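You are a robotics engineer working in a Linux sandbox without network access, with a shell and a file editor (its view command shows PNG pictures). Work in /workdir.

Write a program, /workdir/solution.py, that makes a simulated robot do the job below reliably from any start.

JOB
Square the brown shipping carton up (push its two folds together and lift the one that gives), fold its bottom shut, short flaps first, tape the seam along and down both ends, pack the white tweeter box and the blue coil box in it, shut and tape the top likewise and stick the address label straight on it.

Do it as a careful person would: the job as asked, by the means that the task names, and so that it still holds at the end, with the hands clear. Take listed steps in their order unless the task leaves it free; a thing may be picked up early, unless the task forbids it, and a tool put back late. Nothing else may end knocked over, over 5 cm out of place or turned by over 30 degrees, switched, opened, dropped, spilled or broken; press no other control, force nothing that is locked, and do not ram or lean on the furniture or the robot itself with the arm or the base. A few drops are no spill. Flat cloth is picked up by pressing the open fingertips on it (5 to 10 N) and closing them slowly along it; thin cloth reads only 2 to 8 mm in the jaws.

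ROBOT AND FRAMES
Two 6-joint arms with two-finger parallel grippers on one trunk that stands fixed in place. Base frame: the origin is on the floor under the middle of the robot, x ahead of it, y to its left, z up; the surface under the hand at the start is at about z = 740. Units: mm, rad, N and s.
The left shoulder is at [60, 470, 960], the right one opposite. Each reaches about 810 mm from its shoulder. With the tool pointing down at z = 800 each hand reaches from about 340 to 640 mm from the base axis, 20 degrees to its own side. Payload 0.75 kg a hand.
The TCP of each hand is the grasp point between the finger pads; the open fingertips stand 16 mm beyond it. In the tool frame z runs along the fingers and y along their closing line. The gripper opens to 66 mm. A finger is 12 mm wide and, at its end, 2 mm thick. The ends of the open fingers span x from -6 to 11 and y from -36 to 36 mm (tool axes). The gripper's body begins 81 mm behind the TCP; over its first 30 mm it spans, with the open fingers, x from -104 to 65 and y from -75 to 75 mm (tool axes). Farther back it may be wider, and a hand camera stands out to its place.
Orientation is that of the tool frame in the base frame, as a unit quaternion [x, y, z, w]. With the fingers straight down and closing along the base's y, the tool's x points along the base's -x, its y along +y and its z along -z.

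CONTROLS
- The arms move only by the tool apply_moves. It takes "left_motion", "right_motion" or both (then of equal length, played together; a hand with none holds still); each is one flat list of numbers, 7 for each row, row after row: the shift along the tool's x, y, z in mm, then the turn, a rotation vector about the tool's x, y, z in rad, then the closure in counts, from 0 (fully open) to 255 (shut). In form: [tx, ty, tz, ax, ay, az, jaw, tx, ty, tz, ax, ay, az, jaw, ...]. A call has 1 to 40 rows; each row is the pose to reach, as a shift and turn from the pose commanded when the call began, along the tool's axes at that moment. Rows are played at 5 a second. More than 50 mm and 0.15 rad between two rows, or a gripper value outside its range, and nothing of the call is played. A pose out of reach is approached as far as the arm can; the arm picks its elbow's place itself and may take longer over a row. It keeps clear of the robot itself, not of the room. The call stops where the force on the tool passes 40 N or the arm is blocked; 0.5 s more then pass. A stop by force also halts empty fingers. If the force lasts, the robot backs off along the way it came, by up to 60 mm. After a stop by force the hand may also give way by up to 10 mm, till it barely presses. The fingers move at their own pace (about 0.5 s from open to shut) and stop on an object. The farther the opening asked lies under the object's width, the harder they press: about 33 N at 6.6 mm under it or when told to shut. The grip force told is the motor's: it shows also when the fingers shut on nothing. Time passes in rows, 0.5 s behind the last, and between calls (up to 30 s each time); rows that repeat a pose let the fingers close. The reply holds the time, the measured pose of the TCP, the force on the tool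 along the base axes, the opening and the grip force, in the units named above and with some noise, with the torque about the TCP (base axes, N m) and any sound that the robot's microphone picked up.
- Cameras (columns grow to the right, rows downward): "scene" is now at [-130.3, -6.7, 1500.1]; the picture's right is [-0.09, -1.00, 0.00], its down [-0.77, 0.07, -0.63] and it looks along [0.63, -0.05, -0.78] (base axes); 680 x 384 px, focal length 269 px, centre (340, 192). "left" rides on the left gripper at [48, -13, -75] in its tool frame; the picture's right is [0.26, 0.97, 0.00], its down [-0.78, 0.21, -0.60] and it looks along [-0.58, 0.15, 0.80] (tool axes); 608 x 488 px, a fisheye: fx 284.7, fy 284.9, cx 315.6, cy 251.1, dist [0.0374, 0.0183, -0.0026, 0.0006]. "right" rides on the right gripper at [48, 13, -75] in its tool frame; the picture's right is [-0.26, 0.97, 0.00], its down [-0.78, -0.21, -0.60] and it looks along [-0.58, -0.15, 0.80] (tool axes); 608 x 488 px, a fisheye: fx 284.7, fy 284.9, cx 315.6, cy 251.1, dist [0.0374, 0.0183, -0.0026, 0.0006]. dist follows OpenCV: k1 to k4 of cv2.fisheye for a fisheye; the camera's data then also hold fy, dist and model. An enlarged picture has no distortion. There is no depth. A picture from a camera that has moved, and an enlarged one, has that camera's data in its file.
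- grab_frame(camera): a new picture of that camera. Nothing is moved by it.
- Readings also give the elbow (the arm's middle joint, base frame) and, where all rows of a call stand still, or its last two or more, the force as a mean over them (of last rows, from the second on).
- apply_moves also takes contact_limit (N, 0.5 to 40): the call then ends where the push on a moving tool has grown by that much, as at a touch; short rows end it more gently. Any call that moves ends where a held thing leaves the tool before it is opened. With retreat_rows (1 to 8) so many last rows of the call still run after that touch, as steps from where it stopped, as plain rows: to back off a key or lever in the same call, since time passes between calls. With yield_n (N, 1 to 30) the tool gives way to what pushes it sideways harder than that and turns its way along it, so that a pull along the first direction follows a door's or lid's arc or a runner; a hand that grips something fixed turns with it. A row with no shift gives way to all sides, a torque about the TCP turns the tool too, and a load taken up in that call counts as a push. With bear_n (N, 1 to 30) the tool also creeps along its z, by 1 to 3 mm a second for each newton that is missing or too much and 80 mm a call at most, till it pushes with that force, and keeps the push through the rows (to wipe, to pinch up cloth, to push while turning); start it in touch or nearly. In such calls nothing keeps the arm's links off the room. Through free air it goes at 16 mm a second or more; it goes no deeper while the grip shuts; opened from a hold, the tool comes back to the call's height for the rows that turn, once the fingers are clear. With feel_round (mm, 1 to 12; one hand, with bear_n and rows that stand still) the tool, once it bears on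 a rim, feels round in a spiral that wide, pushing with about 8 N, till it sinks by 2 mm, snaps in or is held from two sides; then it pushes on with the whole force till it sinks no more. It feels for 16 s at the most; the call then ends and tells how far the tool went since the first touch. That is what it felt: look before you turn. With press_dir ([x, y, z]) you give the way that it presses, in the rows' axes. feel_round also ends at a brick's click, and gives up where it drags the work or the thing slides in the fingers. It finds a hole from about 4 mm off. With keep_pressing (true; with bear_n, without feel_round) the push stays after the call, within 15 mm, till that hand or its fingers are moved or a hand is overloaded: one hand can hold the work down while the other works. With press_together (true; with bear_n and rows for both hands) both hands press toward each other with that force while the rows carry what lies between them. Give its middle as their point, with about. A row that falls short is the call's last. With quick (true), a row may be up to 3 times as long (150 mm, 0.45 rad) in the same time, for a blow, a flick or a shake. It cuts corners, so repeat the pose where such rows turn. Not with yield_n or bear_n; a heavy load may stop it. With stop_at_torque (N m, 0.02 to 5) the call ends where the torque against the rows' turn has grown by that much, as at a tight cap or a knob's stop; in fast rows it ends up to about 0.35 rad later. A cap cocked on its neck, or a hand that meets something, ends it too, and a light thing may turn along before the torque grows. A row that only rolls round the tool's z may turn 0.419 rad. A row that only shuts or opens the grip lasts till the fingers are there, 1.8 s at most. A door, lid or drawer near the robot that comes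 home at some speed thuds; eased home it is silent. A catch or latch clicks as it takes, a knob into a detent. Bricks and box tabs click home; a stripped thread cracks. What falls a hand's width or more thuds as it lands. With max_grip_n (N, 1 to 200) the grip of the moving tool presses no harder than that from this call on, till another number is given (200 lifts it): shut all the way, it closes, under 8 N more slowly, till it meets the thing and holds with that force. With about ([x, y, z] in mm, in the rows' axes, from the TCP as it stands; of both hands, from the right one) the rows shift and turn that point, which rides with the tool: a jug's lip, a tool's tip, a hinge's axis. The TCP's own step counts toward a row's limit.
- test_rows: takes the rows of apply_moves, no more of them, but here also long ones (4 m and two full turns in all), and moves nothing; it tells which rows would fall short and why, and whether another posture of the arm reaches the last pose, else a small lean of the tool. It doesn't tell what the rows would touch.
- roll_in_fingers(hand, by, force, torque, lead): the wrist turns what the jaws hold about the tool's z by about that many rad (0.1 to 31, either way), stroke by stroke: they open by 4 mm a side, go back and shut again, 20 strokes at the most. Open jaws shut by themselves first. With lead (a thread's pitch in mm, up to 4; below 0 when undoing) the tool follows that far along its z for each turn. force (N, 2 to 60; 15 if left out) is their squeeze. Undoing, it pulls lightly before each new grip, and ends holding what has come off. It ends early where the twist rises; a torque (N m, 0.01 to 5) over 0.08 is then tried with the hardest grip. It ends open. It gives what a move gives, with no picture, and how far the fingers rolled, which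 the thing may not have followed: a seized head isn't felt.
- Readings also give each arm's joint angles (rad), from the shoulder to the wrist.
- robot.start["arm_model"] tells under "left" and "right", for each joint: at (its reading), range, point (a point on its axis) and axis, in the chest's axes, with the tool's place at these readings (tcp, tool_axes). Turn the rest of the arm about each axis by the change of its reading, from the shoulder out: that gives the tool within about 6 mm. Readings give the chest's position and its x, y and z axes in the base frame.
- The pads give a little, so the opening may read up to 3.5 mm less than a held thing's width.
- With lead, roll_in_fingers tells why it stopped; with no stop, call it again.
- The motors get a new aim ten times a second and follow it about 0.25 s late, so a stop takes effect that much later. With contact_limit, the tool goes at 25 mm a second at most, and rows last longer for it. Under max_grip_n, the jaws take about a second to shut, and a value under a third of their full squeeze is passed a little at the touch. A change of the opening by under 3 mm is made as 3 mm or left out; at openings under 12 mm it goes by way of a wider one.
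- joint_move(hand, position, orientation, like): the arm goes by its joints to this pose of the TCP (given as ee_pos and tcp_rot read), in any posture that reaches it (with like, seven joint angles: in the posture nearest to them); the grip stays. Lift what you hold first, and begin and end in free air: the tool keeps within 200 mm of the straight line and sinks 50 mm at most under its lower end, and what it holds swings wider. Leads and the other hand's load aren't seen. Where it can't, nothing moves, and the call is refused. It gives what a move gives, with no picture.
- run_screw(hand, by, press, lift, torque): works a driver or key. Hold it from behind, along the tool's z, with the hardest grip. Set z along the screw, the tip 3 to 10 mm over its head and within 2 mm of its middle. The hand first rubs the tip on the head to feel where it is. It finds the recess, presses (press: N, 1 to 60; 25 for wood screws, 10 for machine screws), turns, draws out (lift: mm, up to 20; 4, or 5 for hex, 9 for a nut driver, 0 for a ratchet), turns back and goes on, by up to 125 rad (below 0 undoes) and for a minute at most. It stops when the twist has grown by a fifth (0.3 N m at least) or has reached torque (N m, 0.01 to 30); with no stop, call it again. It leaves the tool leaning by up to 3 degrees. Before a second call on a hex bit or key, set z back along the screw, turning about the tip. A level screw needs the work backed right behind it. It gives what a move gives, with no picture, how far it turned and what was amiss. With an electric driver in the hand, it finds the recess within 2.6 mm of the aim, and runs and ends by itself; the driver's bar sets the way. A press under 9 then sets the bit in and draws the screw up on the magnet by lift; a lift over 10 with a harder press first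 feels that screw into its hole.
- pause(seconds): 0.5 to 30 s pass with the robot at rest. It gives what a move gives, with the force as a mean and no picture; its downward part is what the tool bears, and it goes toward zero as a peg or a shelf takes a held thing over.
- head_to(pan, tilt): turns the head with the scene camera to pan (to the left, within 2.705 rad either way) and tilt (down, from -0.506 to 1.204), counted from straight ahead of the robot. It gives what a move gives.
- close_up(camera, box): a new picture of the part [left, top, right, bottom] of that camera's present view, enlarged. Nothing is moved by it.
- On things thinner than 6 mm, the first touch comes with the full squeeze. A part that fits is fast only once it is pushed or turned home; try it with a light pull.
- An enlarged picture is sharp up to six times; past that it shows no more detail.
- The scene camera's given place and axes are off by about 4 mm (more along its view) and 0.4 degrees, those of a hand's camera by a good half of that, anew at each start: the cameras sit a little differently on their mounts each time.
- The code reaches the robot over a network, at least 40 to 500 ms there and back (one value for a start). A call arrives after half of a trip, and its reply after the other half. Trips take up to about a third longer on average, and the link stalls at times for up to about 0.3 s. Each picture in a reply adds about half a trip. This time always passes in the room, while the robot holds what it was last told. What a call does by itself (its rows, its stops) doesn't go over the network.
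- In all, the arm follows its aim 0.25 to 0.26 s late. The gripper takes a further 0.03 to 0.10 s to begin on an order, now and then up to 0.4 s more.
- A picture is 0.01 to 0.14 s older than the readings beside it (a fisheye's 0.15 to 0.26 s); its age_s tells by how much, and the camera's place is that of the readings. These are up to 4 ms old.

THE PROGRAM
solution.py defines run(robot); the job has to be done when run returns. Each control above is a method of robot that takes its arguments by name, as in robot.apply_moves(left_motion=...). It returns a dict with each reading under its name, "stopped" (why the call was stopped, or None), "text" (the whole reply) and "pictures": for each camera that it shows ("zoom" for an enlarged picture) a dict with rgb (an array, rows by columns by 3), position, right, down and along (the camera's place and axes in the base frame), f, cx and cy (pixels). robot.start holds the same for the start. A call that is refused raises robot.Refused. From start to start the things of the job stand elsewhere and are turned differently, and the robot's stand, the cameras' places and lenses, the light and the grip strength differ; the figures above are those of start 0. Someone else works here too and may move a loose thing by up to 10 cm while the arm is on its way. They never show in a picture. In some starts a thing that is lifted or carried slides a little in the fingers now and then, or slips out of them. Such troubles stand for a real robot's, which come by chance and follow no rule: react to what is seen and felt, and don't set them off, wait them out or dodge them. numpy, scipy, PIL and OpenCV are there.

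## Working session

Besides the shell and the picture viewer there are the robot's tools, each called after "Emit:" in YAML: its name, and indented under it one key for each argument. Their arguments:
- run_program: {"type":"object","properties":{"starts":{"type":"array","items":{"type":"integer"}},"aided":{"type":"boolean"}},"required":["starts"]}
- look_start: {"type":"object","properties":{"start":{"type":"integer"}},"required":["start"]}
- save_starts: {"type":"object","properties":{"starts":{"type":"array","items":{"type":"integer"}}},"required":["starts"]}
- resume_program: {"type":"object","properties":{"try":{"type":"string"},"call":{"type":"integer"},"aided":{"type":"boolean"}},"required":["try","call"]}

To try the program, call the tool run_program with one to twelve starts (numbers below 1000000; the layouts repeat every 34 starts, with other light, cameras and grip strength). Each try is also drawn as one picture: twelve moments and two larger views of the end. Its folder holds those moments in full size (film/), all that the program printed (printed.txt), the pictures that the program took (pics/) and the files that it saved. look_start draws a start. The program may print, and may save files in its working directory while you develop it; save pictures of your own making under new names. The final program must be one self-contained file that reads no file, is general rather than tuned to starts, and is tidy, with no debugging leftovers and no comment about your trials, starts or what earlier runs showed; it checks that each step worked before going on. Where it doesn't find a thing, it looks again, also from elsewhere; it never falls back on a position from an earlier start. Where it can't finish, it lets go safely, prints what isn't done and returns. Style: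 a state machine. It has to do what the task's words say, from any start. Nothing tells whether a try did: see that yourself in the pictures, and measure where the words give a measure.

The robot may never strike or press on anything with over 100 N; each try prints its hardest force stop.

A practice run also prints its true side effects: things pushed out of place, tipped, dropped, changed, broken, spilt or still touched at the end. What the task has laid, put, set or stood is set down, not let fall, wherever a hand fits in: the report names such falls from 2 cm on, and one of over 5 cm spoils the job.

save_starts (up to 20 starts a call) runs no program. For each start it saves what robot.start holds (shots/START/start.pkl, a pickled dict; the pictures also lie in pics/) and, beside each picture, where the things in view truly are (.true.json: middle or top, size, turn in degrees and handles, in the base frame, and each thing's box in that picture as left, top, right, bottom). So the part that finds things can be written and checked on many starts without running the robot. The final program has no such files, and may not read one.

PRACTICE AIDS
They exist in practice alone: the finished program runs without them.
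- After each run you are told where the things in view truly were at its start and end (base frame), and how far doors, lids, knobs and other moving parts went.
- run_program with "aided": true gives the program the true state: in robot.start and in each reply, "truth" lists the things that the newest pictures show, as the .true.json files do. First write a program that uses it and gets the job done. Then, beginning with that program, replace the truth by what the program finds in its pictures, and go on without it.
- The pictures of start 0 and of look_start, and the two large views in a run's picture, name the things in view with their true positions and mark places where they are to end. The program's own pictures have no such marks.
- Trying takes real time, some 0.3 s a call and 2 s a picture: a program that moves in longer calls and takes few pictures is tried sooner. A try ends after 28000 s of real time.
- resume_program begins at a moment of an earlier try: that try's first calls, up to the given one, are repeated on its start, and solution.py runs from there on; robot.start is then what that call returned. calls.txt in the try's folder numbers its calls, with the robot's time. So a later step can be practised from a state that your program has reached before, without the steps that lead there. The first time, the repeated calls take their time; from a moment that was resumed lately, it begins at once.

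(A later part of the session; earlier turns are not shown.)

```bash
cd /workdir; ls; wc -l src/*; cat tools/build.py; cat tools/mockall.sh; ls runs | tail -5
```

```text
__pycache__
dev
pics
runs
scratch
shots
solution.py
src
start0
tools
x
   251 src/a_geometry.py
   277 src/b_vision.py
   106 src/c_things.py
   219 src/d_rig.py
   289 src/e_scene.py
   234 src/f_plans.py
   262 src/g_planner.py
   552 src/h_job.py
   156 src/z_dev.py
  2346 total
"""build.py -> final solution.py ; build.py x/EXP.py -> with the dev layer and an experiment appended"""
import sys,glob,py_compile
parts=sorted(glob.glob('/workdir/src/[a-y]_*.py'))
if len(sys.argv)>1: parts+=['/workdir/src/z_dev.py']+sys.argv[1:]
open('/workdir/solution.py','w').write(''.join(open(p).read() for p in parts))
py_compile.compile('/workdir/solution.py',doraise=True)
#!/bin/bash
# mockall.sh START... : only the failures
cd /workdir; for i in ${@:-$(seq 0 33)}; do echo $i; done | xargs -P 2 -I{} sh -c 'python3 tools/mock.py {} 2>&1 | tail -4 | tr "\n" " " | sed "s/.*| \([^|]*| [^|]*\)$/\1/; s/Not done.*mock/mock/" | cut -c1-200; echo' | grep . | sed 's/.*job is done.*mock \([0-9]*\) calls \([0-9]*\).*/ok\1(\2)/' | tr '\n' ' ' | sed 's/ \([a-z_2]* [0-9]* |\)/\n\1/g'; echo
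127_start168
127_start170
127_start173
127_start179
128_start165
```

```bash
cd /workdir; python3 tools/build.py x/b.py; cat x/b.py; time tools/mockall.sh 0 1 2 3 5 6
```

```text
DEV.update(tries=1)
ok0(371) ok1(384) ok2(371)
lay_label2 336 | lay_label: there is no free way for the left hand calls 336 mock 3 calls 336 rows 4791 pics 5  ok5(367) ok6(372) 
real	1m49.876s
user	3m12.518s
sys	0m0.837s
```

```bash
cd /workdir; cat src/h_job.py
```

```text
# ---------------------------------------------------------------- the job

STEPS = SQUARE, BOTTOM, PACK, TOP, STICK, TIDY = ('square the carton', 'shut the bottom', 'pack the boxes', 'shut the top',
                                                  'stick the label on straight', 'put the tray back')
CREASE_HEIGHTS = 9, 7.5, 10.5       # a fold gives only if it is pushed at the crease between its two layers
FOLD_ARC = (20, 22), (28, 16), (36, 12), (45, 9), (55, 7), (65, 5), (76, 4), (86, 3)      # its angle, and the push in mm
TRIES = 8
# After trouble a state begins anew, or these earlier ones do.
FALLBACK = {**dict.fromkeys(('push_open', 'take_fold', 'raise_fold', 'overbend', 'stand_up', 'fold_short', 'fold_long', 'lay_over'),
                            'find_carton'),
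            **dict.fromkeys(('take_gun', 'tape', 'topple_gun', 'fetch_gun', 'shove_gun'), 'find_gun'), 'check_tape': 'hold_flaps',
            **dict.fromkeys(('take_label', 'lay_label'), 'find_label')}


class Job:
    """The state machine. Each state does one step, checks it and returns the next state; after trouble the hands
    let go and the state begins anew, with a fresh look."""

    def __init__(self, robot):
        self.rig = Rig(robot)
        self.scene = Scene(self.rig)
        self.planner = Planner(self.scene)
        self.things, self.arms = self.scene.things, self.rig.arms
        self.on_flaps = True            # the carton stands on its top flaps while its bottom is shut
        self.halves = 0                 # how many halves of the seam are taped
        self.stroked = False            # tape has been laid, but not looked at
        self.attempt = 0                # how often the present state has been tried before
        self.packed = []
        self.tray_home = self.gun_home = self.held_gun = self.way_down = self.pinch = None
        self.done = set()

    def run(self, state):
        tries = collections.Counter()
        while state:
            step = state.__name__, self.on_flaps, self.halves, len(self.packed)
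            self.attempt = tries[step]
            tries[step] += 1
            if self.attempt == TRIES:
                break
            try:
                state = state()
            except Exception as trouble:        # whatever went wrong, the hands let go safely
                print(f'{state.__name__}: {trouble}')
                self.let_go()
                state = getattr(self, FALLBACK.get(state.__name__, state.__name__))
        with contextlib.suppress(Trouble):
            if TIDY not in self.done and self.tray_home is not None:
                self.tidy_up()
        with contextlib.suppress(Trouble):
            self.scene.park(*HANDS)
        left = [step for step in STEPS if step not in self.done]
        print(f'Not done: {", ".join(left)}.' if left else 'The job is done.')

    def let_go(self):
        """Sets down what the right hand holds; opens the fingers a little and draws the hands back."""
        right = self.arms[RIGHT]
        for attempt in range(5):
            with contextlib.suppress(Trouble):
                if right.holds and self.held_gun and attempt < 3:
                    self.rig.move({RIGHT: [right.pose._replace(gap=0) if attempt else drawn_back(right.pose)]})
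                    self.lay_gun_down()
                elif right.holds:
                    self.rig.advance(RIGHT, -Z, 240, step=5)
                    self.rig.grip(RIGHT, min(right.gap + 25, OPEN))
                    self.rig.shift(RIGHT, Z * 60)
        self.held_gun, self.scene.free_hands = None, HANDS
        things = [TABLE_TOP, *self.scene.solids()]
        near = {hand: arm.pose._replace(gap=min(arm.gap + 12, OPEN)) for hand, arm in self.arms.items()
                if clearance(hull(arm.pose), things) < 40}
        for poses in (near, {hand: drawn_back(pose) for hand, pose in near.items()}) if near else ():
            with contextlib.suppress(Trouble):
                self.rig.move({hand: [pose] for hand, pose in poses.items()}, max_grip_n=200)

    # ------------------------------------------------------------ what several states need

    @property
    def carton(self):
        return self.things[CARTON].values

    @property
    def unpacked(self):
        return [name for name in BOXES if name not in self.packed]

    def lying(self, values):
        return Thing(functools.partial(lying_carton, shut=BOTTOM in self.done), values, [10], 4)

    def standing(self, values, on_flaps, short=0, long=0):
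        return Thing(functools.partial(standing_carton, on_flaps=on_flaps), [*values[:3], short, short, long, long, 90], [8, 8, 8, 8, 5])

    def reach_for(self, name, planner):
        def plan_for(values):
            rating, plan = planner(values)
            check(rating > -1, f'the {name} is out of reach')
            return plan

        return self.scene.reach_for(name, plan_for)

    def locate_tray(self):
        """Finds the tray, and the boxes that it has taken along."""
        before = self.things[PARTS_TRAY].values
        values = self.scene.locate(PARTS_TRAY).values
        for name in self.unpacked:
            self.things[name].values = self.things[name].values + values - before
            self.scene.glance(name, SCENE, reach=30)
        return values

    def slide_tray(self, goal):
        """The left hand slides the tray, with what is in it, to the goal; it presses down, but not near the table's edge."""
        start = self.things[PARTS_TRAY].values
        if norm((goal - start)[:2]) < 12:
            return
        plan = self.reach_for(PARTS_TRAY, lambda values: self.planner.sliding(values, vec(*goal[:2], values[2])))
        self.rig.move(part(plan, 1, 2))
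        self.rig.settle(LEFT)
        self.rig.move(part(plan, 2, 3), step=6)
        left = self.arms[LEFT]
        overhangs = left.tip[1] > self.scene.left - 5       # beyond the table's edge a push would tip the tray
        check(overhangs or self.rig.advance(LEFT, -Z, 22, lag=2.5, step=2), 'the fingertips do not find the table')
        self.rig.shift(LEFT, Z * (-7 if overhangs else left.lag[2] + 1), step=3)
        check(2 < self.rig.grip(LEFT, 0, 15) < 11, "the tray's rim was missed")
        path = filled([left.aim, shifted(plan[LEFT][3], Z * (left.aim.place - plan[LEFT][2].place)[2])])
        self.rig.carry(LEFT, [shifted(pose, Z * (-3 if pose.place[1] < self.scene.left - 40 else 1)) for pose in path], step=8)
        self.rig.grip(LEFT, 17)
        self.rig.move(part(plan, 4))
        self.things[PARTS_TRAY].values = vec(*goal[:2], start[2])
        for name in self.unpacked:
            self.things[name].values = self.things[name].values + at(goal - start, 0)
        self.scene.park(LEFT)
        check(norm((self.locate_tray() - goal)[:2]) < 15, 'the tray did not come along')

    def squeeze(self, plan):
        """The left hand comes to its wall, and the right one presses the carton against it; gives the rest of the plan."""
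        self.rig.move(part(plan, 1, 2))
        self.rig.settle(*HANDS)
        self.rig.move({LEFT: plan[LEFT][2:3]}, step=4)
        gone = self.rig.advance(RIGHT, unit(plan[RIGHT][2].place - plan[RIGHT][1].place), 44, lag=7, against=LEFT)
        check(gone, 'the fingertips do not meet the carton')
        tips = {hand: np.array([pose.place + pose.axes @ TIP for pose in poses]) for hand, poses in plan.items()}
        ways = [unit(right - left) * (gone - 14) for left, right in zip(tips[LEFT], tips[RIGHT])]
        return {LEFT: plan[LEFT][3:], RIGHT: [shifted(pose, -way) for pose, way in zip(plan[RIGHT], ways)][3:]}

    def bring(self, room_at, spots, what):
        """Unless there is room where the carton stands, slides and turns it, stroke by stroke, to a spot with room."""
        carrying, goal = functools.partial(self.planner.carrying, on_flaps=self.on_flaps), None
        for strokes in range(9):
            here = self.scene.locate(CARTON).values[:3]
            if room_at(here) > (0 if strokes and apart(here, goal) < 15 else 3 - strokes / 3):
                return
            if goal is None:
                if self.planner.free(body(WORK_SPOTS[0]), CARTON, FEEDER) < 12:
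                    self.slide_tray(self.planner.tray_away(self.locate_tray()))
                goal = choose(spots, lambda spot: least(rating(spot) for rating in (self.planner.stands, room_at)), what)
            end = self.planner.stroke(self.carton[:3], goal, TURNING_SPOTS, body, carrying)
            plan = self.squeeze(self.reach_for(CARTON, lambda values: carrying(values[:3], end)))
            self.rig.move(part(plan, 0, -1), step=8, angle=0.07)
            self.things[CARTON].values[:3] = end
            self.rig.move(part(plan, -1), step=20)
        raise Trouble('the carton does not come to its spot')

    def bring_to_work(self):
        self.bring(functools.partial(self.planner.work_room, on_flaps=self.on_flaps), WORK_SPOTS, 'fold and tape the carton')

    def check_shut(self, hand):
        """The long flaps are shut if the fingertips that press on them are at the height of the walls."""
        height = self.arms[hand].tip[2] - wall_middle(self.on_flaps) - LONG_HINGE
        check(-8 < height < 10, 'the long flaps do not lie shut')

    # ------------------------------------------------------------ states: squaring up

    def survey(self):
        for hand in HANDS:
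            self.rig.take_over(hand)
        self.things.clear()
        self.scene.park(*HANDS)
        self.rig.turn_head(-0.35, 0.85)
        self.scene.survey()
        self.scene.calibrate()
        self.tray_home, self.gun_home = (self.scene.locate(name).values.copy() for name in (PARTS_TRAY, TAPE_GUN))
        return self.make_room

    def make_room(self):
        self.slide_tray(self.planner.tray_away(self.locate_tray()))
        return self.lay_out

    def lay_out(self):
        """Slides the flat carton to where both hands reach its folds."""
        for strokes in range(9):
            if self.planner.flat_room(self.scene.locate(CARTON).values) > 3 - strokes / 3:
                return self.push_open
            end = self.planner.stroke(self.carton, self.planner.flat_spot(self.carton), FLAT_SPOTS, flat_carton, self.planner.dragging)
            plan = self.reach_for(CARTON, lambda values: self.planner.dragging(values, end))
            self.rig.move(part(plan, 1, 2))
            depths = {hand: self.rig.advance(hand, -Z, 36, lag=8 if hand == LEFT else 5.5) for hand in plan}
            check(all(depths.values()), 'the fingertips do not meet the carton')
            plan = offset(plan, {hand: Z * (10 - depth) for hand, depth in depths.items()})
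            self.rig.move(part(plan, 2, -1), step=8)
            self.things[CARTON].values = end
            self.rig.move(part(plan, -1), step=20)
        raise Trouble('the flat carton does not come to its spot')

    def flank(self, plan):
        """Takes the hands down beside the folds, the left one to the table."""
        self.rig.move(part(plan, 1, 2))
        self.rig.settle(*HANDS)
        check(self.rig.advance(LEFT, -Z, 21, lag=2.5), 'the left fingertips do not find the table')

    def push_open(self):
        """Pushes the folds together, and lifts the right one as it gives."""
        self.flank(self.reach_for(CARTON, lambda values: self.planner.squaring(opened(values, 0))))
        frame, left, right = Frame(opened(self.carton, 0)), self.arms[LEFT], self.arms[RIGHT]
        check(self.rig.advance(RIGHT, -Z, 21, lag=2.5), 'the right fingertip does not find the table')
        level = right.tip[2] + CREASE_HEIGHTS[self.attempt % len(CREASE_HEIGHTS)]
        self.rig.shift(RIGHT, Z * (level - right.aim.place[2] - (right.aim.axes @ TIP)[2]))
        self.rig.settle(RIGHT)
        check(self.rig.advance(RIGHT, -frame.u, 60, lag=14, stall=0.3, level=level), 'the folds were missed')
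        fold = (left.aim.place + left.aim.axes @ TIP - frame.middle) @ frame.u
        self.things[CARTON] = self.lying([*frame(fold + LENGTH / 2 + 2)[:2], frame.yaw, 28])
        span, lift = norm(right.tip - left.tip), [shifted(right.aim, Z * up - frame.u * push) for up, push in ((0, 0), (24, 0), (27, 7))]
        self.rig.move({RIGHT: lift[1:]}, step=4)
        self.rig.move({RIGHT: [on_arc(Frame(self.carton), shear, push) for shear, push in FOLD_ARC[:2]]}, step=10)
        if norm(right.tip - left.tip) > span - 3:
            self.rig.move({RIGHT: [*lift[1::-1], shifted(lift[0], frame.u * 25)]}, step=8)
            raise Trouble('the fold does not give')
        return self.raise_fold

    def take_fold(self):
        """Takes up the carton again where it has sprung back, part of the way or all of it."""
        if self.carton[3] < 12:
            self.things[CARTON] = Thing(flat_carton, vec(*Frame(self.carton)(WIDTH / 2)[:2], self.carton[2]))
            return self.lay_out
        self.flank(self.reach_for(CARTON, self.planner.squaring))
        self.rig.move({RIGHT: [on_arc(Frame(self.carton), self.carton[3], push, -5) for push in (-8, 12)]}, step=4)
        return self.raise_fold

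    def raise_fold(self):
        frame = Frame(self.carton)
        self.rig.move({RIGHT: [on_arc(frame, shear, push) for shear, push in FOLD_ARC if shear >= min(self.carton[3] + 5, 86)]}, step=10)
        self.carton[3] = 86
        check(self.scene.glance(CARTON, SCENE, reach=30) and self.carton[3] > 70, 'the carton has not risen')
        return self.overbend

    def overbend(self):
        """Bends the creases well past square, and holds them there, so that they spring back to square."""
        frame, right = Frame(self.carton), self.arms[RIGHT]
        check(self.rig.advance(RIGHT, -Z, 30, lag=4, step=2), 'the finger does not meet the carton')
        pressed, found = (pose.place - on_arc(frame, self.carton[3], 0).place for pose in (right.aim, right.pose))
        self.rig.shift(LEFT, Z * 8 - frame.u * 10)
        self.scene.park(LEFT)
        self.rig.move({RIGHT: [shifted(on_arc(frame, shear, 0), pressed) for shear in range(90, 111, 5)]}, step=10)
        # The crease would close on the outer fingertip, so the inner one takes over.
        self.rig.move({RIGHT: [shifted(on_wall(frame, shear, tilt=tilt), found) for shear, tilt in ((114, 0), (120, -8), (130, -8))]}, step=8)
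        self.rig.advance(RIGHT, -Z, 20, lag=2.5, step=2)
        self.rig.wait(90)
        self.rig.move({RIGHT: [shifted(on_wall(frame, shear, up), found) for shear, up in ((128, 0), (115, 0), (100, 2), (90, 70))]}, step=10)
        self.carton[3] = 90
        check(self.scene.glance(CARTON, SCENE) and abs(self.carton[3] - 90) < 8, 'the carton is not square')
        self.done.add(SQUARE)
        return self.stand_up

    def find_carton(self):
        """Looks how the carton has come to rest, and goes on from there."""
        self.scene.park(*HANDS)
        place, upended = self.carton[:3], BOTTOM not in self.done
        if SQUARE not in self.done:
            cases = [(self.lying([*place, shear]), self.take_fold) for shear in (5, 30, 55, 85)]
        elif upended or PACK in self.done:
            cases = [(self.standing(place, upended), self.fold_short), (self.lying([*place, 90]), self.stand_up),
                     *((self.standing(place, upended, 90, long), self.fold_long) for long in (0, SPRUNG))]
        else:
            cases = [(self.standing(place, False), self.pack), (self.lying([*place, 90]), self.stand_up),
                     (self.standing(place, True, 90, 90), self.lay_over)]
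        state = cases[self.scene.seek(CARTON, *(thing for thing, _ in cases), reach=200, turns=48)][1]
        self.on_flaps = upended or state == self.lay_over
        return state

    def stand_up(self):
        """Takes the lying carton by its upper long flap, and stands it with that end up."""
        goal = self.planner.standing_spot(self.carton, self.on_flaps)
        plan = self.reach_for(CARTON, lambda values: self.planner.raising(values, goal, self.on_flaps))
        self.rig.move(part(plan, 1, 2))
        self.rig.settle(RIGHT)
        self.rig.move(part(plan, 2, 3))
        self.rig.move(part(plan, 3, 4), step=5, rest=5, max_grip_n=200)
        check(0.8 < self.arms[RIGHT].gap < 12, 'the flap was missed')
        self.things[CARTON] = self.standing(goal, self.on_flaps)
        self.rig.carry(RIGHT, plan[RIGHT][4:7], step=10, angle=0.07)
        self.rig.advance(RIGHT, -Z, 70, step=4)
        self.rig.grip(RIGHT, 30)
        self.rig.shift(RIGHT, Z * 75)
        self.scene.park(RIGHT)
        check(self.scene.glance(CARTON, SCENE), 'the carton does not stand')
        return self.fold_short if self.on_flaps else self.pack

    # ------------------------------------------------------------ states: shutting an end

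    def fold_short(self):
        self.bring_to_work()
        plan = self.reach_for(CARTON, lambda values: self.planner.short_flaps(values, self.on_flaps))
        self.rig.move(part(plan, 1, 2), max_grip_n=200)
        self.rig.settle(*HANDS)
        self.rig.move(part(plan, 2, -5), step=8)
        for k in (-5, -4, -3):
            with contextlib.suppress(Stopped):
                self.rig.move(part(plan, k, k + 1), rest=4)
        self.rig.move(part(plan, -3), step=15)
        self.carton[3:5] = 90
        return self.fold_long

    def fold_long(self):
        plan = self.reach_for(CARTON, lambda values: self.planner.long_flaps(values, self.on_flaps))
        self.rig.move(part(plan, 1, 2))
        self.rig.settle(*HANDS)
        self.rig.move(part(plan, 2), step=6)
        for hand in HANDS:
            self.rig.advance(hand, -Z, 30, lag=2.5)
            self.check_shut(hand)
        clear = wall_middle(self.on_flaps) + LONG_HINGE + 78
        self.rig.move({hand: [raised(hand, arm.aim, clear, 0)] for hand, arm in self.arms.items()})
        return self.hold_flaps

    def hold_flaps(self):
        """Brings the half of the seam that is not taped to the right, and holds the flaps down with the left hand."""
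        self.carton[5:7] = 90 if self.halves else SPRUNG
        self.scene.park(RIGHT)
        self.bring_to_work()
        self.scene.park(RIGHT)
        plan = self.reach_for(CARTON, lambda values: (0, {LEFT: [hold_pose(values, self.on_flaps, up) for up in (75, 15)]}))
        self.rig.settle(LEFT)
        self.rig.move(part(plan, 1), step=8)
        self.rig.advance(LEFT, -Z, 51, lag=9)
        self.check_shut(LEFT)
        self.carton[5:7] = 90
        return self.take_gun

    def take_gun(self):
        self.scene.free_hands = [RIGHT]
        plan = self.reach_for(TAPE_GUN, self.planner.arming)
        check(self.scene.glance(CARTON, SCENE, reach=30), 'the carton is not where it was held')
        if apart(self.things[TAPE_GUN].values, self.gun_home) > 50:
            self.gun_home = self.things[TAPE_GUN].values[:3]
        self.raise_gun(plan, gun_plan(self.gun_home))
        return self.tape

    def grip_handle(self, plan):
        self.rig.move({RIGHT: [shifted(plan[RIGHT][1], Z * 15)]}, step=7)
        self.rig.settle(RIGHT)
        self.rig.move(part(plan, 1, 2), step=5)
        check(15 < self.rig.grip(RIGHT, 0) < 30, "the tape gun's handle was missed")

    def raise_gun(self, plan, way_down):
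        self.grip_handle(plan)
        del self.things[TAPE_GUN]
        self.held_gun, self.way_down = IN_LINE, way_down[RIGHT][::-1]
        self.rig.carry(RIGHT, plan[RIGHT][2:], step=15, angle=0.08, rest=4)

    def lay_gun_down(self):
        *arc, down, above = self.way_down
        self.rig.carry(RIGHT, [*arc, down._replace(gap=0)], step=15, angle=0.08)
        self.rig.grip(RIGHT, OPEN)
        self.things[TAPE_GUN], self.held_gun = Thing(resting_gun, self.gun_home), None
        self.rig.move({RIGHT: [above]})

    def tape(self):
        """Tapes from the middle of the seam to its right end, and down that end."""
        for first, last in ((0, 2), (2, 3), (3, 7), (7, 8), (8, None)):
            check(self.arms[RIGHT].holds, 'the tape gun is not in the hand')
            self.held_gun = self.scene.measure(RIGHT, self.held_gun, gun)
            plan = roller_plan(self.carton, self.on_flaps, self.held_gun, ROLLER_WAY[first:last], range(0, 13, 3))
            self.rig.move(plan, step=8, angle=0.06, rest=4)
        self.stroked = True
        self.lay_gun_down()
        self.rig.move({LEFT: [hold_pose(self.carton, self.on_flaps, 70)]})
        self.scene.free_hands = HANDS
        return self.check_tape

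    def find_gun(self):
        """Looks how the gun has come to rest, in case it has slipped from the hand."""
        self.scene.park(*HANDS)
        self.scene.seek(TAPE_GUN, *(Thing(resting_gun, [*self.gun_home, *rest], [4, 8]) for rest in GUN_RESTS), reach=330)
        values = self.things[TAPE_GUN].values
        values[2] = wrap(values[2])
        if values[4]:
            return self.topple_gun
        if values[3] or apart(values, self.gun_home) > 40:
            return self.fetch_gun
        return self.check_tape if self.stroked else self.hold_flaps

    def topple_gun(self):
        plan = self.reach_for(TAPE_GUN, self.planner.toppling)
        self.rig.move(part(plan, 1, 2))
        self.rig.settle(RIGHT)
        self.rig.move(part(plan, 2), step=8)
        return self.find_gun

    def fetch_gun(self):
        """Takes the gun up and lays it on its plate: in its place, or turned if the wrist cannot do it in one go."""
        lying = self.things[TAPE_GUN].values

        def ways(roll, swing):
            return self.planner.fetching(lying, roll), self.planner.fetching(self.gun_home + Z * swing, roll + lying[3])

        options = [(roll, swing) for swing in (0, 45, -45, 90, -90) for roll in (lying[3], lying[3] + 180)]
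        room_left, (roll, swing) = best(options, lambda option: min(rating for rating, _ in ways(*option)), 2)
        if room_left < 0:
            return self.shove_gun
        way_down = ways(roll, swing)[1][1]
        self.raise_gun(self.reach_for(TAPE_GUN, lambda values: self.planner.fetching(values, roll)), way_down)
        self.scene.travel(RIGHT, self.way_down[0])
        self.lay_gun_down()
        return self.find_gun

    def shove_gun(self):
        plan = self.reach_for(TAPE_GUN, lambda values: self.planner.shoving(values, self.gun_home))
        self.grip_handle(plan)
        self.rig.move(part(plan, 2, -1), step=8, rest=7)
        self.rig.move(part(plan, -1))
        return self.find_gun

    def check_tape(self):
        self.stroked = False
        frame = Frame(self.scene.locate(CARTON).values)
        top = wall_middle(self.on_flaps) - TABLE + LONG_HINGE
        self.scene.travel(RIGHT, view_pose(self.carton, self.on_flaps), rest=6)
        picture = self.rig.look(RIGHT)
        check(taped(picture, [frame(along, 0, top) for along in range(0, 101, 10)], frame.v), 'the seam is not taped')
        check(taped(picture, [frame(LENGTH / 2 + CARD, 0, top - down) for down in range(15, 41, 5)], frame.v),
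              'the tape does not run down the end')
        self.halves += 1
        if self.halves == 1:
            self.carton[2] -= 180
            return self.hold_flaps
        self.halves = 0
        self.done.add(BOTTOM if self.on_flaps else TOP)
        return self.lay_over if self.on_flaps else self.take_label

    def lay_over(self):
        self.bring(lambda carton: self.planner.lying_spot(carton)[0] * 2, WORK_SPOTS, 'lay the carton over')
        lying = self.planner.lying_spot(self.carton[:3])[1]
        plan = self.squeeze(self.reach_for(CARTON, lambda values: self.planner.tipping(values, lying)))
        self.rig.move(plan, step=8, angle=0.06)
        for hand in HANDS:      # a fingertip that has dug into the card comes free as the fingers open
            self.rig.grip(hand, OPEN)
        self.on_flaps = False
        self.things[CARTON] = self.lying(lying)
        self.scene.park(*HANDS)
        check(self.scene.glance(CARTON, SCENE), 'the carton does not lie on its side')
        return self.stand_up

    # ------------------------------------------------------------ states: packing and labelling

    def pack(self):
        name = self.unpacked[0]
        floor = TABLE + 4 + sum(BOXES[other][2] for other in self.packed)
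        self.scene.locate(CARTON)
        self.slide_tray(self.planner.tray_near(self.locate_tray(), self.carton))
        plan = self.reach_for(name, lambda values: self.planner.packing(name, values, self.carton, floor))
        self.rig.move({RIGHT: [shifted(plan[RIGHT][1], Z * 32)]})
        self.rig.settle(RIGHT)
        self.rig.move(part(plan, 1, 2), step=6)
        check(abs(self.rig.grip(RIGHT, 0, 10) - BOXES[name][0]) < 5, f'the {name} box was missed')
        self.rig.carry(RIGHT, plan[RIGHT][2:6], step=15)
        check(abs(self.arms[RIGHT].gap - BOXES[name][0]) < 5, f'the {name} box has slipped')
        self.rig.move(part(plan, 6), step=3)
        self.rig.grip(RIGHT, OPEN)
        self.rig.move({RIGHT: [plan[RIGHT][4]._replace(gap=OPEN)]})
        self.packed.append(name)
        del self.things[name]
        if self.unpacked:
            return self.pack
        self.done.add(PACK)
        return self.fold_short

    def take_label(self):
        self.scene.park(*HANDS)
        self.things[CARTON] = Thing(shut_carton, self.carton[:3])
        feeder = self.scene.locate(FEEDER).values
        pinches = collections.deque(self.planner.pinches(feeder))
        pinches.rotate(-self.attempt)
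        labelling = functools.partial(self.planner.labelling, feeder=feeder, pinches=pinches)
        self.bring(lambda carton: labelling(carton)[0], LABEL_SPOTS, 'stick the label on')
        self.pinch = labelling(self.carton)[1]
        plan = self.reach_for(FEEDER, lambda values: self.planner.peeling(values, *self.pinch, *self.things[CARTON].solids))
        self.rig.move(part(plan, 1, 2))
        self.rig.settle(LEFT)
        self.rig.move(part(plan, 2, 3), step=4)
        self.rig.grip(LEFT, 0)
        self.rig.move(part(plan, 4), step=5)
        return self.lay_label

    def lay_label(self):
        """The left hand lays the label down as the cameras guide it; the right one holds it while the left lets go."""
        held, roll = pinched(*self.pinch), self.pinch[1]
        spot = label_spot(self.carton)
        self.scene.travel(LEFT, self.planner.laying(spot, held, roll)[1][LEFT][0], skeleton(label(*held[:2])))
        self.scene.travel(RIGHT, view_pose(spot, False))
        check(self.scene.glance(CARTON, SCENE, RIGHT), 'the carton is not in its place')
        spot = label_spot(self.carton)
        for _ in range(2):
            self.rig.settle(LEFT)
            held = self.scene.measure(LEFT, held, label)
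            plan = self.planner.laying(spot, held, roll)[1]
            self.rig.move(part(plan, 0, 1), rest=4)
        self.rig.move(part(plan, 1, 6), step=4)
        self.scene.travel(RIGHT, dab_pose(spot, 20, 70))
        self.dab(spot, 20)
        self.rig.move(part(plan, 6), step=4)
        self.scene.park(LEFT)
        self.rig.shift(RIGHT, Z * 50)
        self.things[STUCK_LABEL] = Thing(stuck_label, spot)
        return self.press_label

    def find_label(self):
        """Looks whether the label is still on the feeder, or on the carton by now; else it should be in the hand."""
        self.scene.park(*HANDS)
        if self.scene.glance(FEEDER, SCENE) or not self.pinch:
            return self.take_label
        self.things[STUCK_LABEL] = Thing(stuck_label, label_spot(self.scene.locate(CARTON).values))
        if self.scene.glance(STUCK_LABEL, SCENE, reach=40):
            return self.press_label
        del self.things[STUCK_LABEL]
        return self.lay_label

    def press_label(self):
        self.scene.park(RIGHT)
        check(self.scene.glance(STUCK_LABEL, SCENE, reach=40), 'the label is not on the carton')
        spot = self.things[STUCK_LABEL].values
        self.scene.travel(RIGHT, dab_pose(spot, 48, 50))
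        for along in (48, -15, -48):
            self.dab(spot, along)
            self.rig.shift(RIGHT, Z * 30)
        self.scene.park(RIGHT)
        self.scene.locate(CARTON)
        check(self.scene.glance(STUCK_LABEL, SCENE, reach=40), 'the label is not on the carton')
        if abs(self.things[STUCK_LABEL].yaw - self.carton[2]) < 5:
            self.done.add(STICK)
        return self.tidy_up

    def dab(self, spot, along):
        self.rig.move({RIGHT: [dab_pose(spot, along, 25), dab_pose(spot, along, 8)]})
        self.rig.advance(RIGHT, -Z, 24, lag=3)

    def tidy_up(self):
        self.scene.park(RIGHT)
        self.slide_tray(self.tray_home)
        self.done.add(TIDY)


def run(robot):
    job = Job(robot)
    job.run(job.survey)
```

```bash
cd /workdir; cat src/e_scene.py
```

```text
# ---------------------------------------------------------------- the scene

CARTON, PARTS_TRAY, TAPE_GUN, FEEDER, STUCK_LABEL = 'carton', 'tray', 'tape gun', 'label feeder', 'label'
WORKPLACE = vec(440, -280, TABLE)
TABLE_TOP = Solid(WORKPLACE - Z * 50, np.eye(3), block(1000, 1400, 100), None)
ROBOT_BODY = Solid(PLATFORM - vec(300, 0, 30), np.eye(3), block(600, 1200, 60), None)
PARK = {LEFT: Pose(vec(240, 230, 1040), tool(-50), OPEN), RIGHT: Pose(vec(300, -740, 1060), tool(0), OPEN)}
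OVERHEAD = {LEFT: Pose(vec(310, -40, 1020), tool(-60, 50, 180), OPEN), RIGHT: Pose(vec(380, -400, 1060), tool(20, 45, 180), OPEN)}
# Place, azimuth, tilt and roll of varied postures in which the hand cameras see the table.
POSTURES = {LEFT: [(250, 70, 940, -80, 40, 0), (360, 40, 950, -120, 40, 0), (290, 60, 920, -40, 40, 180),
                   (340, -30, 920, 10, 20, 180), (310, -30, 920, 0, 40, 0), (270, -120, 930, -90, 50, 180),
                   (420, -140, 920, -80, 50, 180)],
            RIGHT: [(270, -600, 920, 120, 30, 0), (270, -590, 900, 40, 50, 0), (350, -580, 930, 40, 40, 180),
                    (400, -180, 950, 70, 50, 180), (340, -20, 950, -10, 0, 0), (370, -70, 920, -10, 50, 180),
                    (290, -180, 920, -20, 50, 180)]}


class Thing:
    """A model, its values as last seen or expected, and how far those beyond x, y and yaw may be off. Only so many
    values are kept from a look; the others stay as expected."""

    def __init__(self, model, values, spread=(), kept=3):
        self.model, self.values, self.spread, self.kept = model, vec(*values), vec(12, 12, 6, *spread), kept

    def at(self, place):
        return Thing(self.model, [*place[:2], *self.values[2:]], self.spread[3:], self.kept)

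    def update(self, seen):
        self.values = np.r_[seen[:self.kept], self.values[self.kept:]]

    @property
    def solids(self):
        return self.model(self.values)

    @property
    def corners(self):
        return np.vstack([corners(solid) for solid in self.solids])

    @property
    def place(self):
        return at(self.values, TABLE)

    @property
    def yaw(self):
        return self.values[2]


def taped(picture, line, across):
    """Whether tape covers both sides of a line on the carton: it is of a warmer colour than the card beside it."""
    def warmth(aside):
        return sample(picture, 'warm', project(picture, np.array(line) + across * aside))

    return all((warmth(side * 10) - np.minimum(warmth(-50), warmth(50)) > 0.22).mean() > 0.8 for side in (-1, 1))


def gripper(pose):
    """The gripper as solids."""
    parts = [((-6, 0, -130), block(68, 152, 116)), ((-78, 0, -112), block(76, 44, 46))]
    for side, pad in ((-1, -pose.gap / 2), (1, pose.gap / 2)):
        parts += [((0, pad + side * 8, -14), block(24, 16, 56)), ((0, pad + side * 17, -56), block(56, 26, 32))]
    return [Solid(pose.place + pose.axes @ vec(*offset), pose.axes, shape, None) for offset, shape in parts]


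def raised(hand, pose, z, inward):
    """The pose lifted till its lowest point is at z, and drawn in: by so much, or as far as the arm's reach asks."""
    lift = max(z - hull(pose)[:, 2].min(), 0)
    w = wrist(hand, pose) + Z * lift
    if lift:
        inward = max(inward, norm(w[:2]) - np.sqrt(582 ** 2 - w[2] ** 2))
    return shifted(pose, Z * lift - unit(at(w, 0)) * inward)


def route(hand, start, goal, obstacles, load):
    """Poses from start to goal: up as far as needed, across by the joints, and down. The load: points in the tool's axes."""
    def clear(pose):
        return clearance(np.vstack([hull(pose), pose.place + load @ pose.axes.T]), obstacles)

    best, ends = (-np.inf, None), [(pose.place, clear(pose)) for pose in (start, goal)]
    for (out, back), z in itertools.product(((0, 0), (70, 0), (0, 70)), (0, 830, 870, 910, 950, 990, 1030, 1070)):
        a, b = raised(hand, start, z, out), raised(hand, goal._replace(gap=start.gap), z, back)
        qa, qb = inverse(hand, a), inverse(hand, b)
        n = int(np.abs((qb - qa) * vec(2.5, 2.5, 2, 1, 1, 1)).max() / 0.11) + 1
        path = [between(start, a, k / 4) for k in range(1, 4) if norm(a.place - start.place) > 1]
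        path += [forward(hand, qa + (qb - qa) * k / n)._replace(gap=start.gap) for k in range(n + 1)]
        path += [between(b, goal, k / 4) for k in range(1, 5)]
        spare = min(min(clear(pose) - min(28, *(c + 0.2 * norm(pose.place - p) for p, c in ends)), room(hand, pose) * 5)
                    for pose in path)
        best = max(best, (spare, path), key=lambda rated: rated[0])
        if spare > -3:
            break
    check(best[0] > -14, f'there is no free way for the {hand} hand')
    return best[1]


class Scene:
    """The things on the table, the looks that find them, and the hands' ways between them."""

    def __init__(self, rig):
        self.rig, self.things = rig, {}
        self.front, self.left, self.back = 220.0, 180.0, 590.0
        self.free_hands = HANDS

    def solids(self, *but):
        return [solid for name, thing in self.things.items() if name not in but for solid in thing.solids]

    def obstacles(self, *but):
        """The things, and what stands behind the work."""
        return self.solids(*but) + [Solid(vec(self.back + 100, -340, 880), np.eye(3), block(200, 460, 280), None)]

    def travel(self, hand, goal, load=TIP, **options):
        """Takes a hand through free air to the goal; after a stop it goes on slowly."""
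        arm, other = self.rig.arms[hand], self.rig.arms[HANDS[hand == LEFT]]
        for step in (40, 15, 15):
            arm.trim[:] = 0
            path = route(hand, arm.aim, goal, [TABLE_TOP, *self.obstacles(), *gripper(other.aim)], load)
            with contextlib.suppress(Stopped):
                self.rig.move({hand: path}, step, 0.13, **options)
                if norm(arm.lag) < 15:
                    arm.play += arm.shortfall()[0] * [[0.08], [0.2]]
                    return
                self.rig.take_over(hand)
        raise Trouble(f'the {hand} hand is held up on its way')

    def park(self, *hands):
        for hand in hands:
            arm = self.rig.arms[hand]
            if norm(arm.aim.place - PARK[hand].place) > 1:
                self.travel(hand, PARK[hand]._replace(gap=arm.aim.gap))

    def table_edge(self):
        """The strip where the table's front edge shows; it may be as brown as the card."""
        return Solid(vec(self.front - 21, WORKPLACE[1], TABLE - 1), np.eye(3), block(48, 1400, 1), 'card')

    def in_front(self, thing):
        """What may hide the thing, or be taken for it."""
        return ([ROBOT_BODY, self.table_edge()] + [solid for other in self.things.values() if other is not thing for solid in other.solids]
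                + [solid for arm in self.rig.arms.values() for solid in gripper(arm.pose._replace(gap=arm.gap))])

    def match(self, thing, pictures, reach):
        """The thing's best fit: at its last place, or where its colours show near there."""
        others = self.in_front(thing)
        guesses = thing.values, search(pictures[0], thing.model, thing.values, reach, range(-30, 31, 6), others)
        fits = [fit(lambda values: (thing.model(values), pictures), guess, thing.spread, others) for guess in guesses]
        return max(fits, key=lambda found: found.count * found.share)

    def glance(self, name, *cameras, reach=110):
        """Looks at a thing with the hands where they are; tells whether it was seen."""
        thing = self.things[name]
        found = self.match(thing, [self.rig.look(camera, thing.corners) for camera in cameras], reach)
        if found.sure:
            thing.update(found.values)
        return found.sure

    def locate(self, name):
        """Finds a thing with empty hands: where it was, else with the hands out of the way, else anywhere."""
        if not self.glance(name, SCENE):
            self.park(*self.free_hands)
            self.seek(name, self.things[name], turns=88)
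        return self.things[name]

    def overview(self, camera):
        """A picture of the whole table; a hand goes overhead for it, and back."""
        if camera == SCENE:
            return self.rig.look(SCENE)
        self.travel(camera, OVERHEAD[camera], rest=6)
        picture = self.rig.look(camera)
        self.park(camera)
        return picture

    def sight(self, name, thing, picture, reach, turns):
        """Searches an overview for the thing and rates the find: by a close look, else by the hand camera's picture."""
        self.things[name] = thing
        thing.values = search(picture, thing.model, thing.values, reach, range(-turns, turns + 1, 8), self.in_front(thing))
        found = self.match(thing, [self.rig.look(SCENE, thing.corners)], 25)
        if not found.sure and picture['camera'] != SCENE:
            found = self.match(thing, [picture], 25)
        thing.update(found.values)
        return found.share ** 2 * found.count * found.sure

    def seek(self, name, *ways, reach=160, turns=180):
        """Looks for a thing that rests in one of these ways, and gives the number of that way. It looks near the last
        place, then all over the table; with the scene camera, then from above with the hand cameras."""
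        hands = sorted(self.free_hands, key=lambda hand: norm(OVERHEAD[hand].place - ways[0].place))
        for picture in map(self.overview, (SCENE, *hands)):
            for middle, radius in ((ways[0].place, reach), (WORKPLACE, 480)):
                finds = [way.at(middle) for way in ways]
                ratings = [self.sight(name, thing, picture, radius, turns) for thing in finds]
                self.things[name] = finds[np.argmax(ratings)] if max(ratings) else ways[0]
                if max(ratings):
                    return np.argmax(ratings)
        raise Trouble(f'the {name} cannot be found')

    def measure(self, hand, held, solids_at):
        """Where a held thing is from the pose that the hand aims at, as the scene camera and the right one see it."""
        aim, errors = self.rig.arms[hand].aim, self.rig.arms[RIGHT].errors

        def moved(values):
            return Pose(values[:3] + matrix(values[3:6]) @ held.place, matrix(values[3:6]) @ held.axes)

        def solids(values):
            return solids_at(aim.place + aim.axes @ moved(values).place, aim.axes @ moved(values).axes)

        def model(values):
            return solids(values), [far, corrected(near, errors + np.pad(values[6:], (0, 7)))]

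        far, near = self.rig.look(SCENE, skeleton(solids(np.zeros(6)))), self.rig.look(RIGHT)
        fits = (fit(model, np.eye(11)[4] * pivot, [8, 8, 8, 0.12, 0.12, 0.004] + [0.006] * 5, self.in_front(None), (40, 25, 14, 8, 5, 4))
                for pivot in (0, 0.2, -0.2, 0.4))
        found = best(fits, lambda found: found.share, 0.5)[1]
        check(found.share > 0.3 and found.count >= 20, f'the {hand} hand has lost what it held')
        return moved(found.values)

    def reach_for(self, name, planner):
        """Takes the hands to the start of the plan for a thing, and follows the thing if it is moved meanwhile."""
        thing = self.locate(name)
        for _ in range(4):
            plan, before = planner(thing.values), thing.values
            for hand, poses in plan.items():
                self.travel(hand, poses[0], rest=4)
            if not (self.glance(name, SCENE, *plan) or self.glance(name, SCENE)):
                self.park(*self.free_hands)
                self.locate(name)
            elif apart(thing.values, before) < 12:
                return offset(plan, dict.fromkeys(plan, at(thing.values - before, 0)))
        raise Trouble(f'the {name} does not stay in its place')

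    def survey(self):
        """Finds the job's things and the table's edges."""
        self.seek('blue', Thing(functools.partial(box, 'blue'), (WORKPLACE[0] - 80, 0, 0)))
        self.seek('white', Thing(functools.partial(box, 'white'), self.things['blue'].values))
        self.seek(PARTS_TRAY, Thing(tray, (self.things['blue'].values + self.things['white'].values) / 2))
        self.seek(CARTON, Thing(flat_carton, (*WORKPLACE[:2], 0)))
        self.face_carton()
        self.seek(TAPE_GUN, Thing(resting_gun, self.things[CARTON].place * vec(1, 1, 0) - Y * 320))
        self.seek(FEEDER, Thing(feeder, self.things[PARTS_TRAY].place * vec(1, 1, 0) + X * 150), turns=80)
        self.find_edges()

    def face_carton(self):
        """The flat carton's outline is the same either way round; the slots between its flaps tell the way."""
        carton = self.things[CARTON]
        picture = self.rig.look(SCENE, carton.corners)
        grid = np.stack(np.meshgrid(np.arange(-60.0, 61), np.r_[-115:-65:4, 65:115:4], [12.0], indexing='ij'), -1)
        pixels = project(picture, carton.place + grid.reshape(-1, 3) @ turn(Z, carton.yaw).T)
        light = sample(picture, 'light', pixels).reshape(grid.shape[:2]).mean(1)
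        if light[85:106].min() - light[70:].mean() < light[15:36].min() - light[:51].mean():
            carton.values[2] += 180
        carton.values[2] = wrap(carton.yaw + 90) - 90

    def find_edges(self):
        """How far the table's top shows toward the robot and to the left, and how far the things reach back."""
        half, cell = 130, 5
        plain = from_above(self.rig.look(SCENE), 'white', WORKPLACE, half, cell) > 0.5
        x, y = (WORKPLACE[:2] + np.arange(-half, half + 1)[:, None] * cell).T
        self.front = x[(x < 400) & (plain[:, (-760 < y) & (y < 60)].mean(1) < 0.15)].max(initial=200) + cell
        self.left = y[(y > 40) & (plain[(self.front < x) & (x < 620)].mean(0) < 0.15)].min(initial=200) - cell
        self.back = max(self.back, self.things[CARTON].corners[:, 0].max())

    def calibrate(self):
        """Fits the things' places, the joints' offsets and the cameras' mounts to pictures from many postures."""
        things, pictures = list(self.things.values()), []
        for hand in HANDS:
            for posture in POSTURES[hand]:
                self.travel(hand, Pose(vec(*posture[:3]), tool(*posture[3:]), OPEN), rest=6)
                pictures.append(self.rig.look(hand))
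            self.park(hand)
        pictures += [self.rig.look(SCENE, self.things[name].corners) for name in (CARTON, PARTS_TRAY, TAPE_GUN, FEEDER)]

        postures = sum(picture['camera'] in HANDS for picture in pictures)
        parts = np.cumsum([36, 3 * len(things)])

        def model(values):
            errors, places, play = np.split(values, parts)
            errors = dict(zip((*HANDS, SCENE), errors.reshape(3, 12)))
            play = np.pad(play.reshape(-1, 5), ((0, len(pictures) - postures), (0, 7)))
            return ([solid for thing, own in zip(things, places.reshape(-1, 3)) for solid in thing.model(own)],
                    [corrected(picture, errors[picture['camera']] + own) for picture, own in zip(pictures, play)])

        arm = np.r_[np.radians([0.7, 0.7, 0.7, 2, 1.5, 2.5]), [2.5] * 3, [0.0045] * 3]
        head = np.r_[[1e-6] * 6, [4] * 3, [0.005] * 3]
        found = fit(model, np.r_[np.zeros(36), np.ravel([thing.values for thing in things]), np.zeros(5 * postures)],
                    np.r_[arm, arm, head, [12, 12, 3] * len(things), [0.002] * 5 * postures], (), (30, 20, 12, 8, 5, 4))
        check(found.share > 0.6, 'the pictures do not agree')
        for hand, errors in zip(HANDS, found.values[:24].reshape(2, 12)):
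            self.rig.arms[hand].recalibrate(errors)
        self.rig.head_errors = found.values[24:36]
        for thing, values in zip(things, found.values[36:parts[1]].reshape(-1, 3)):
            thing.values = values
```

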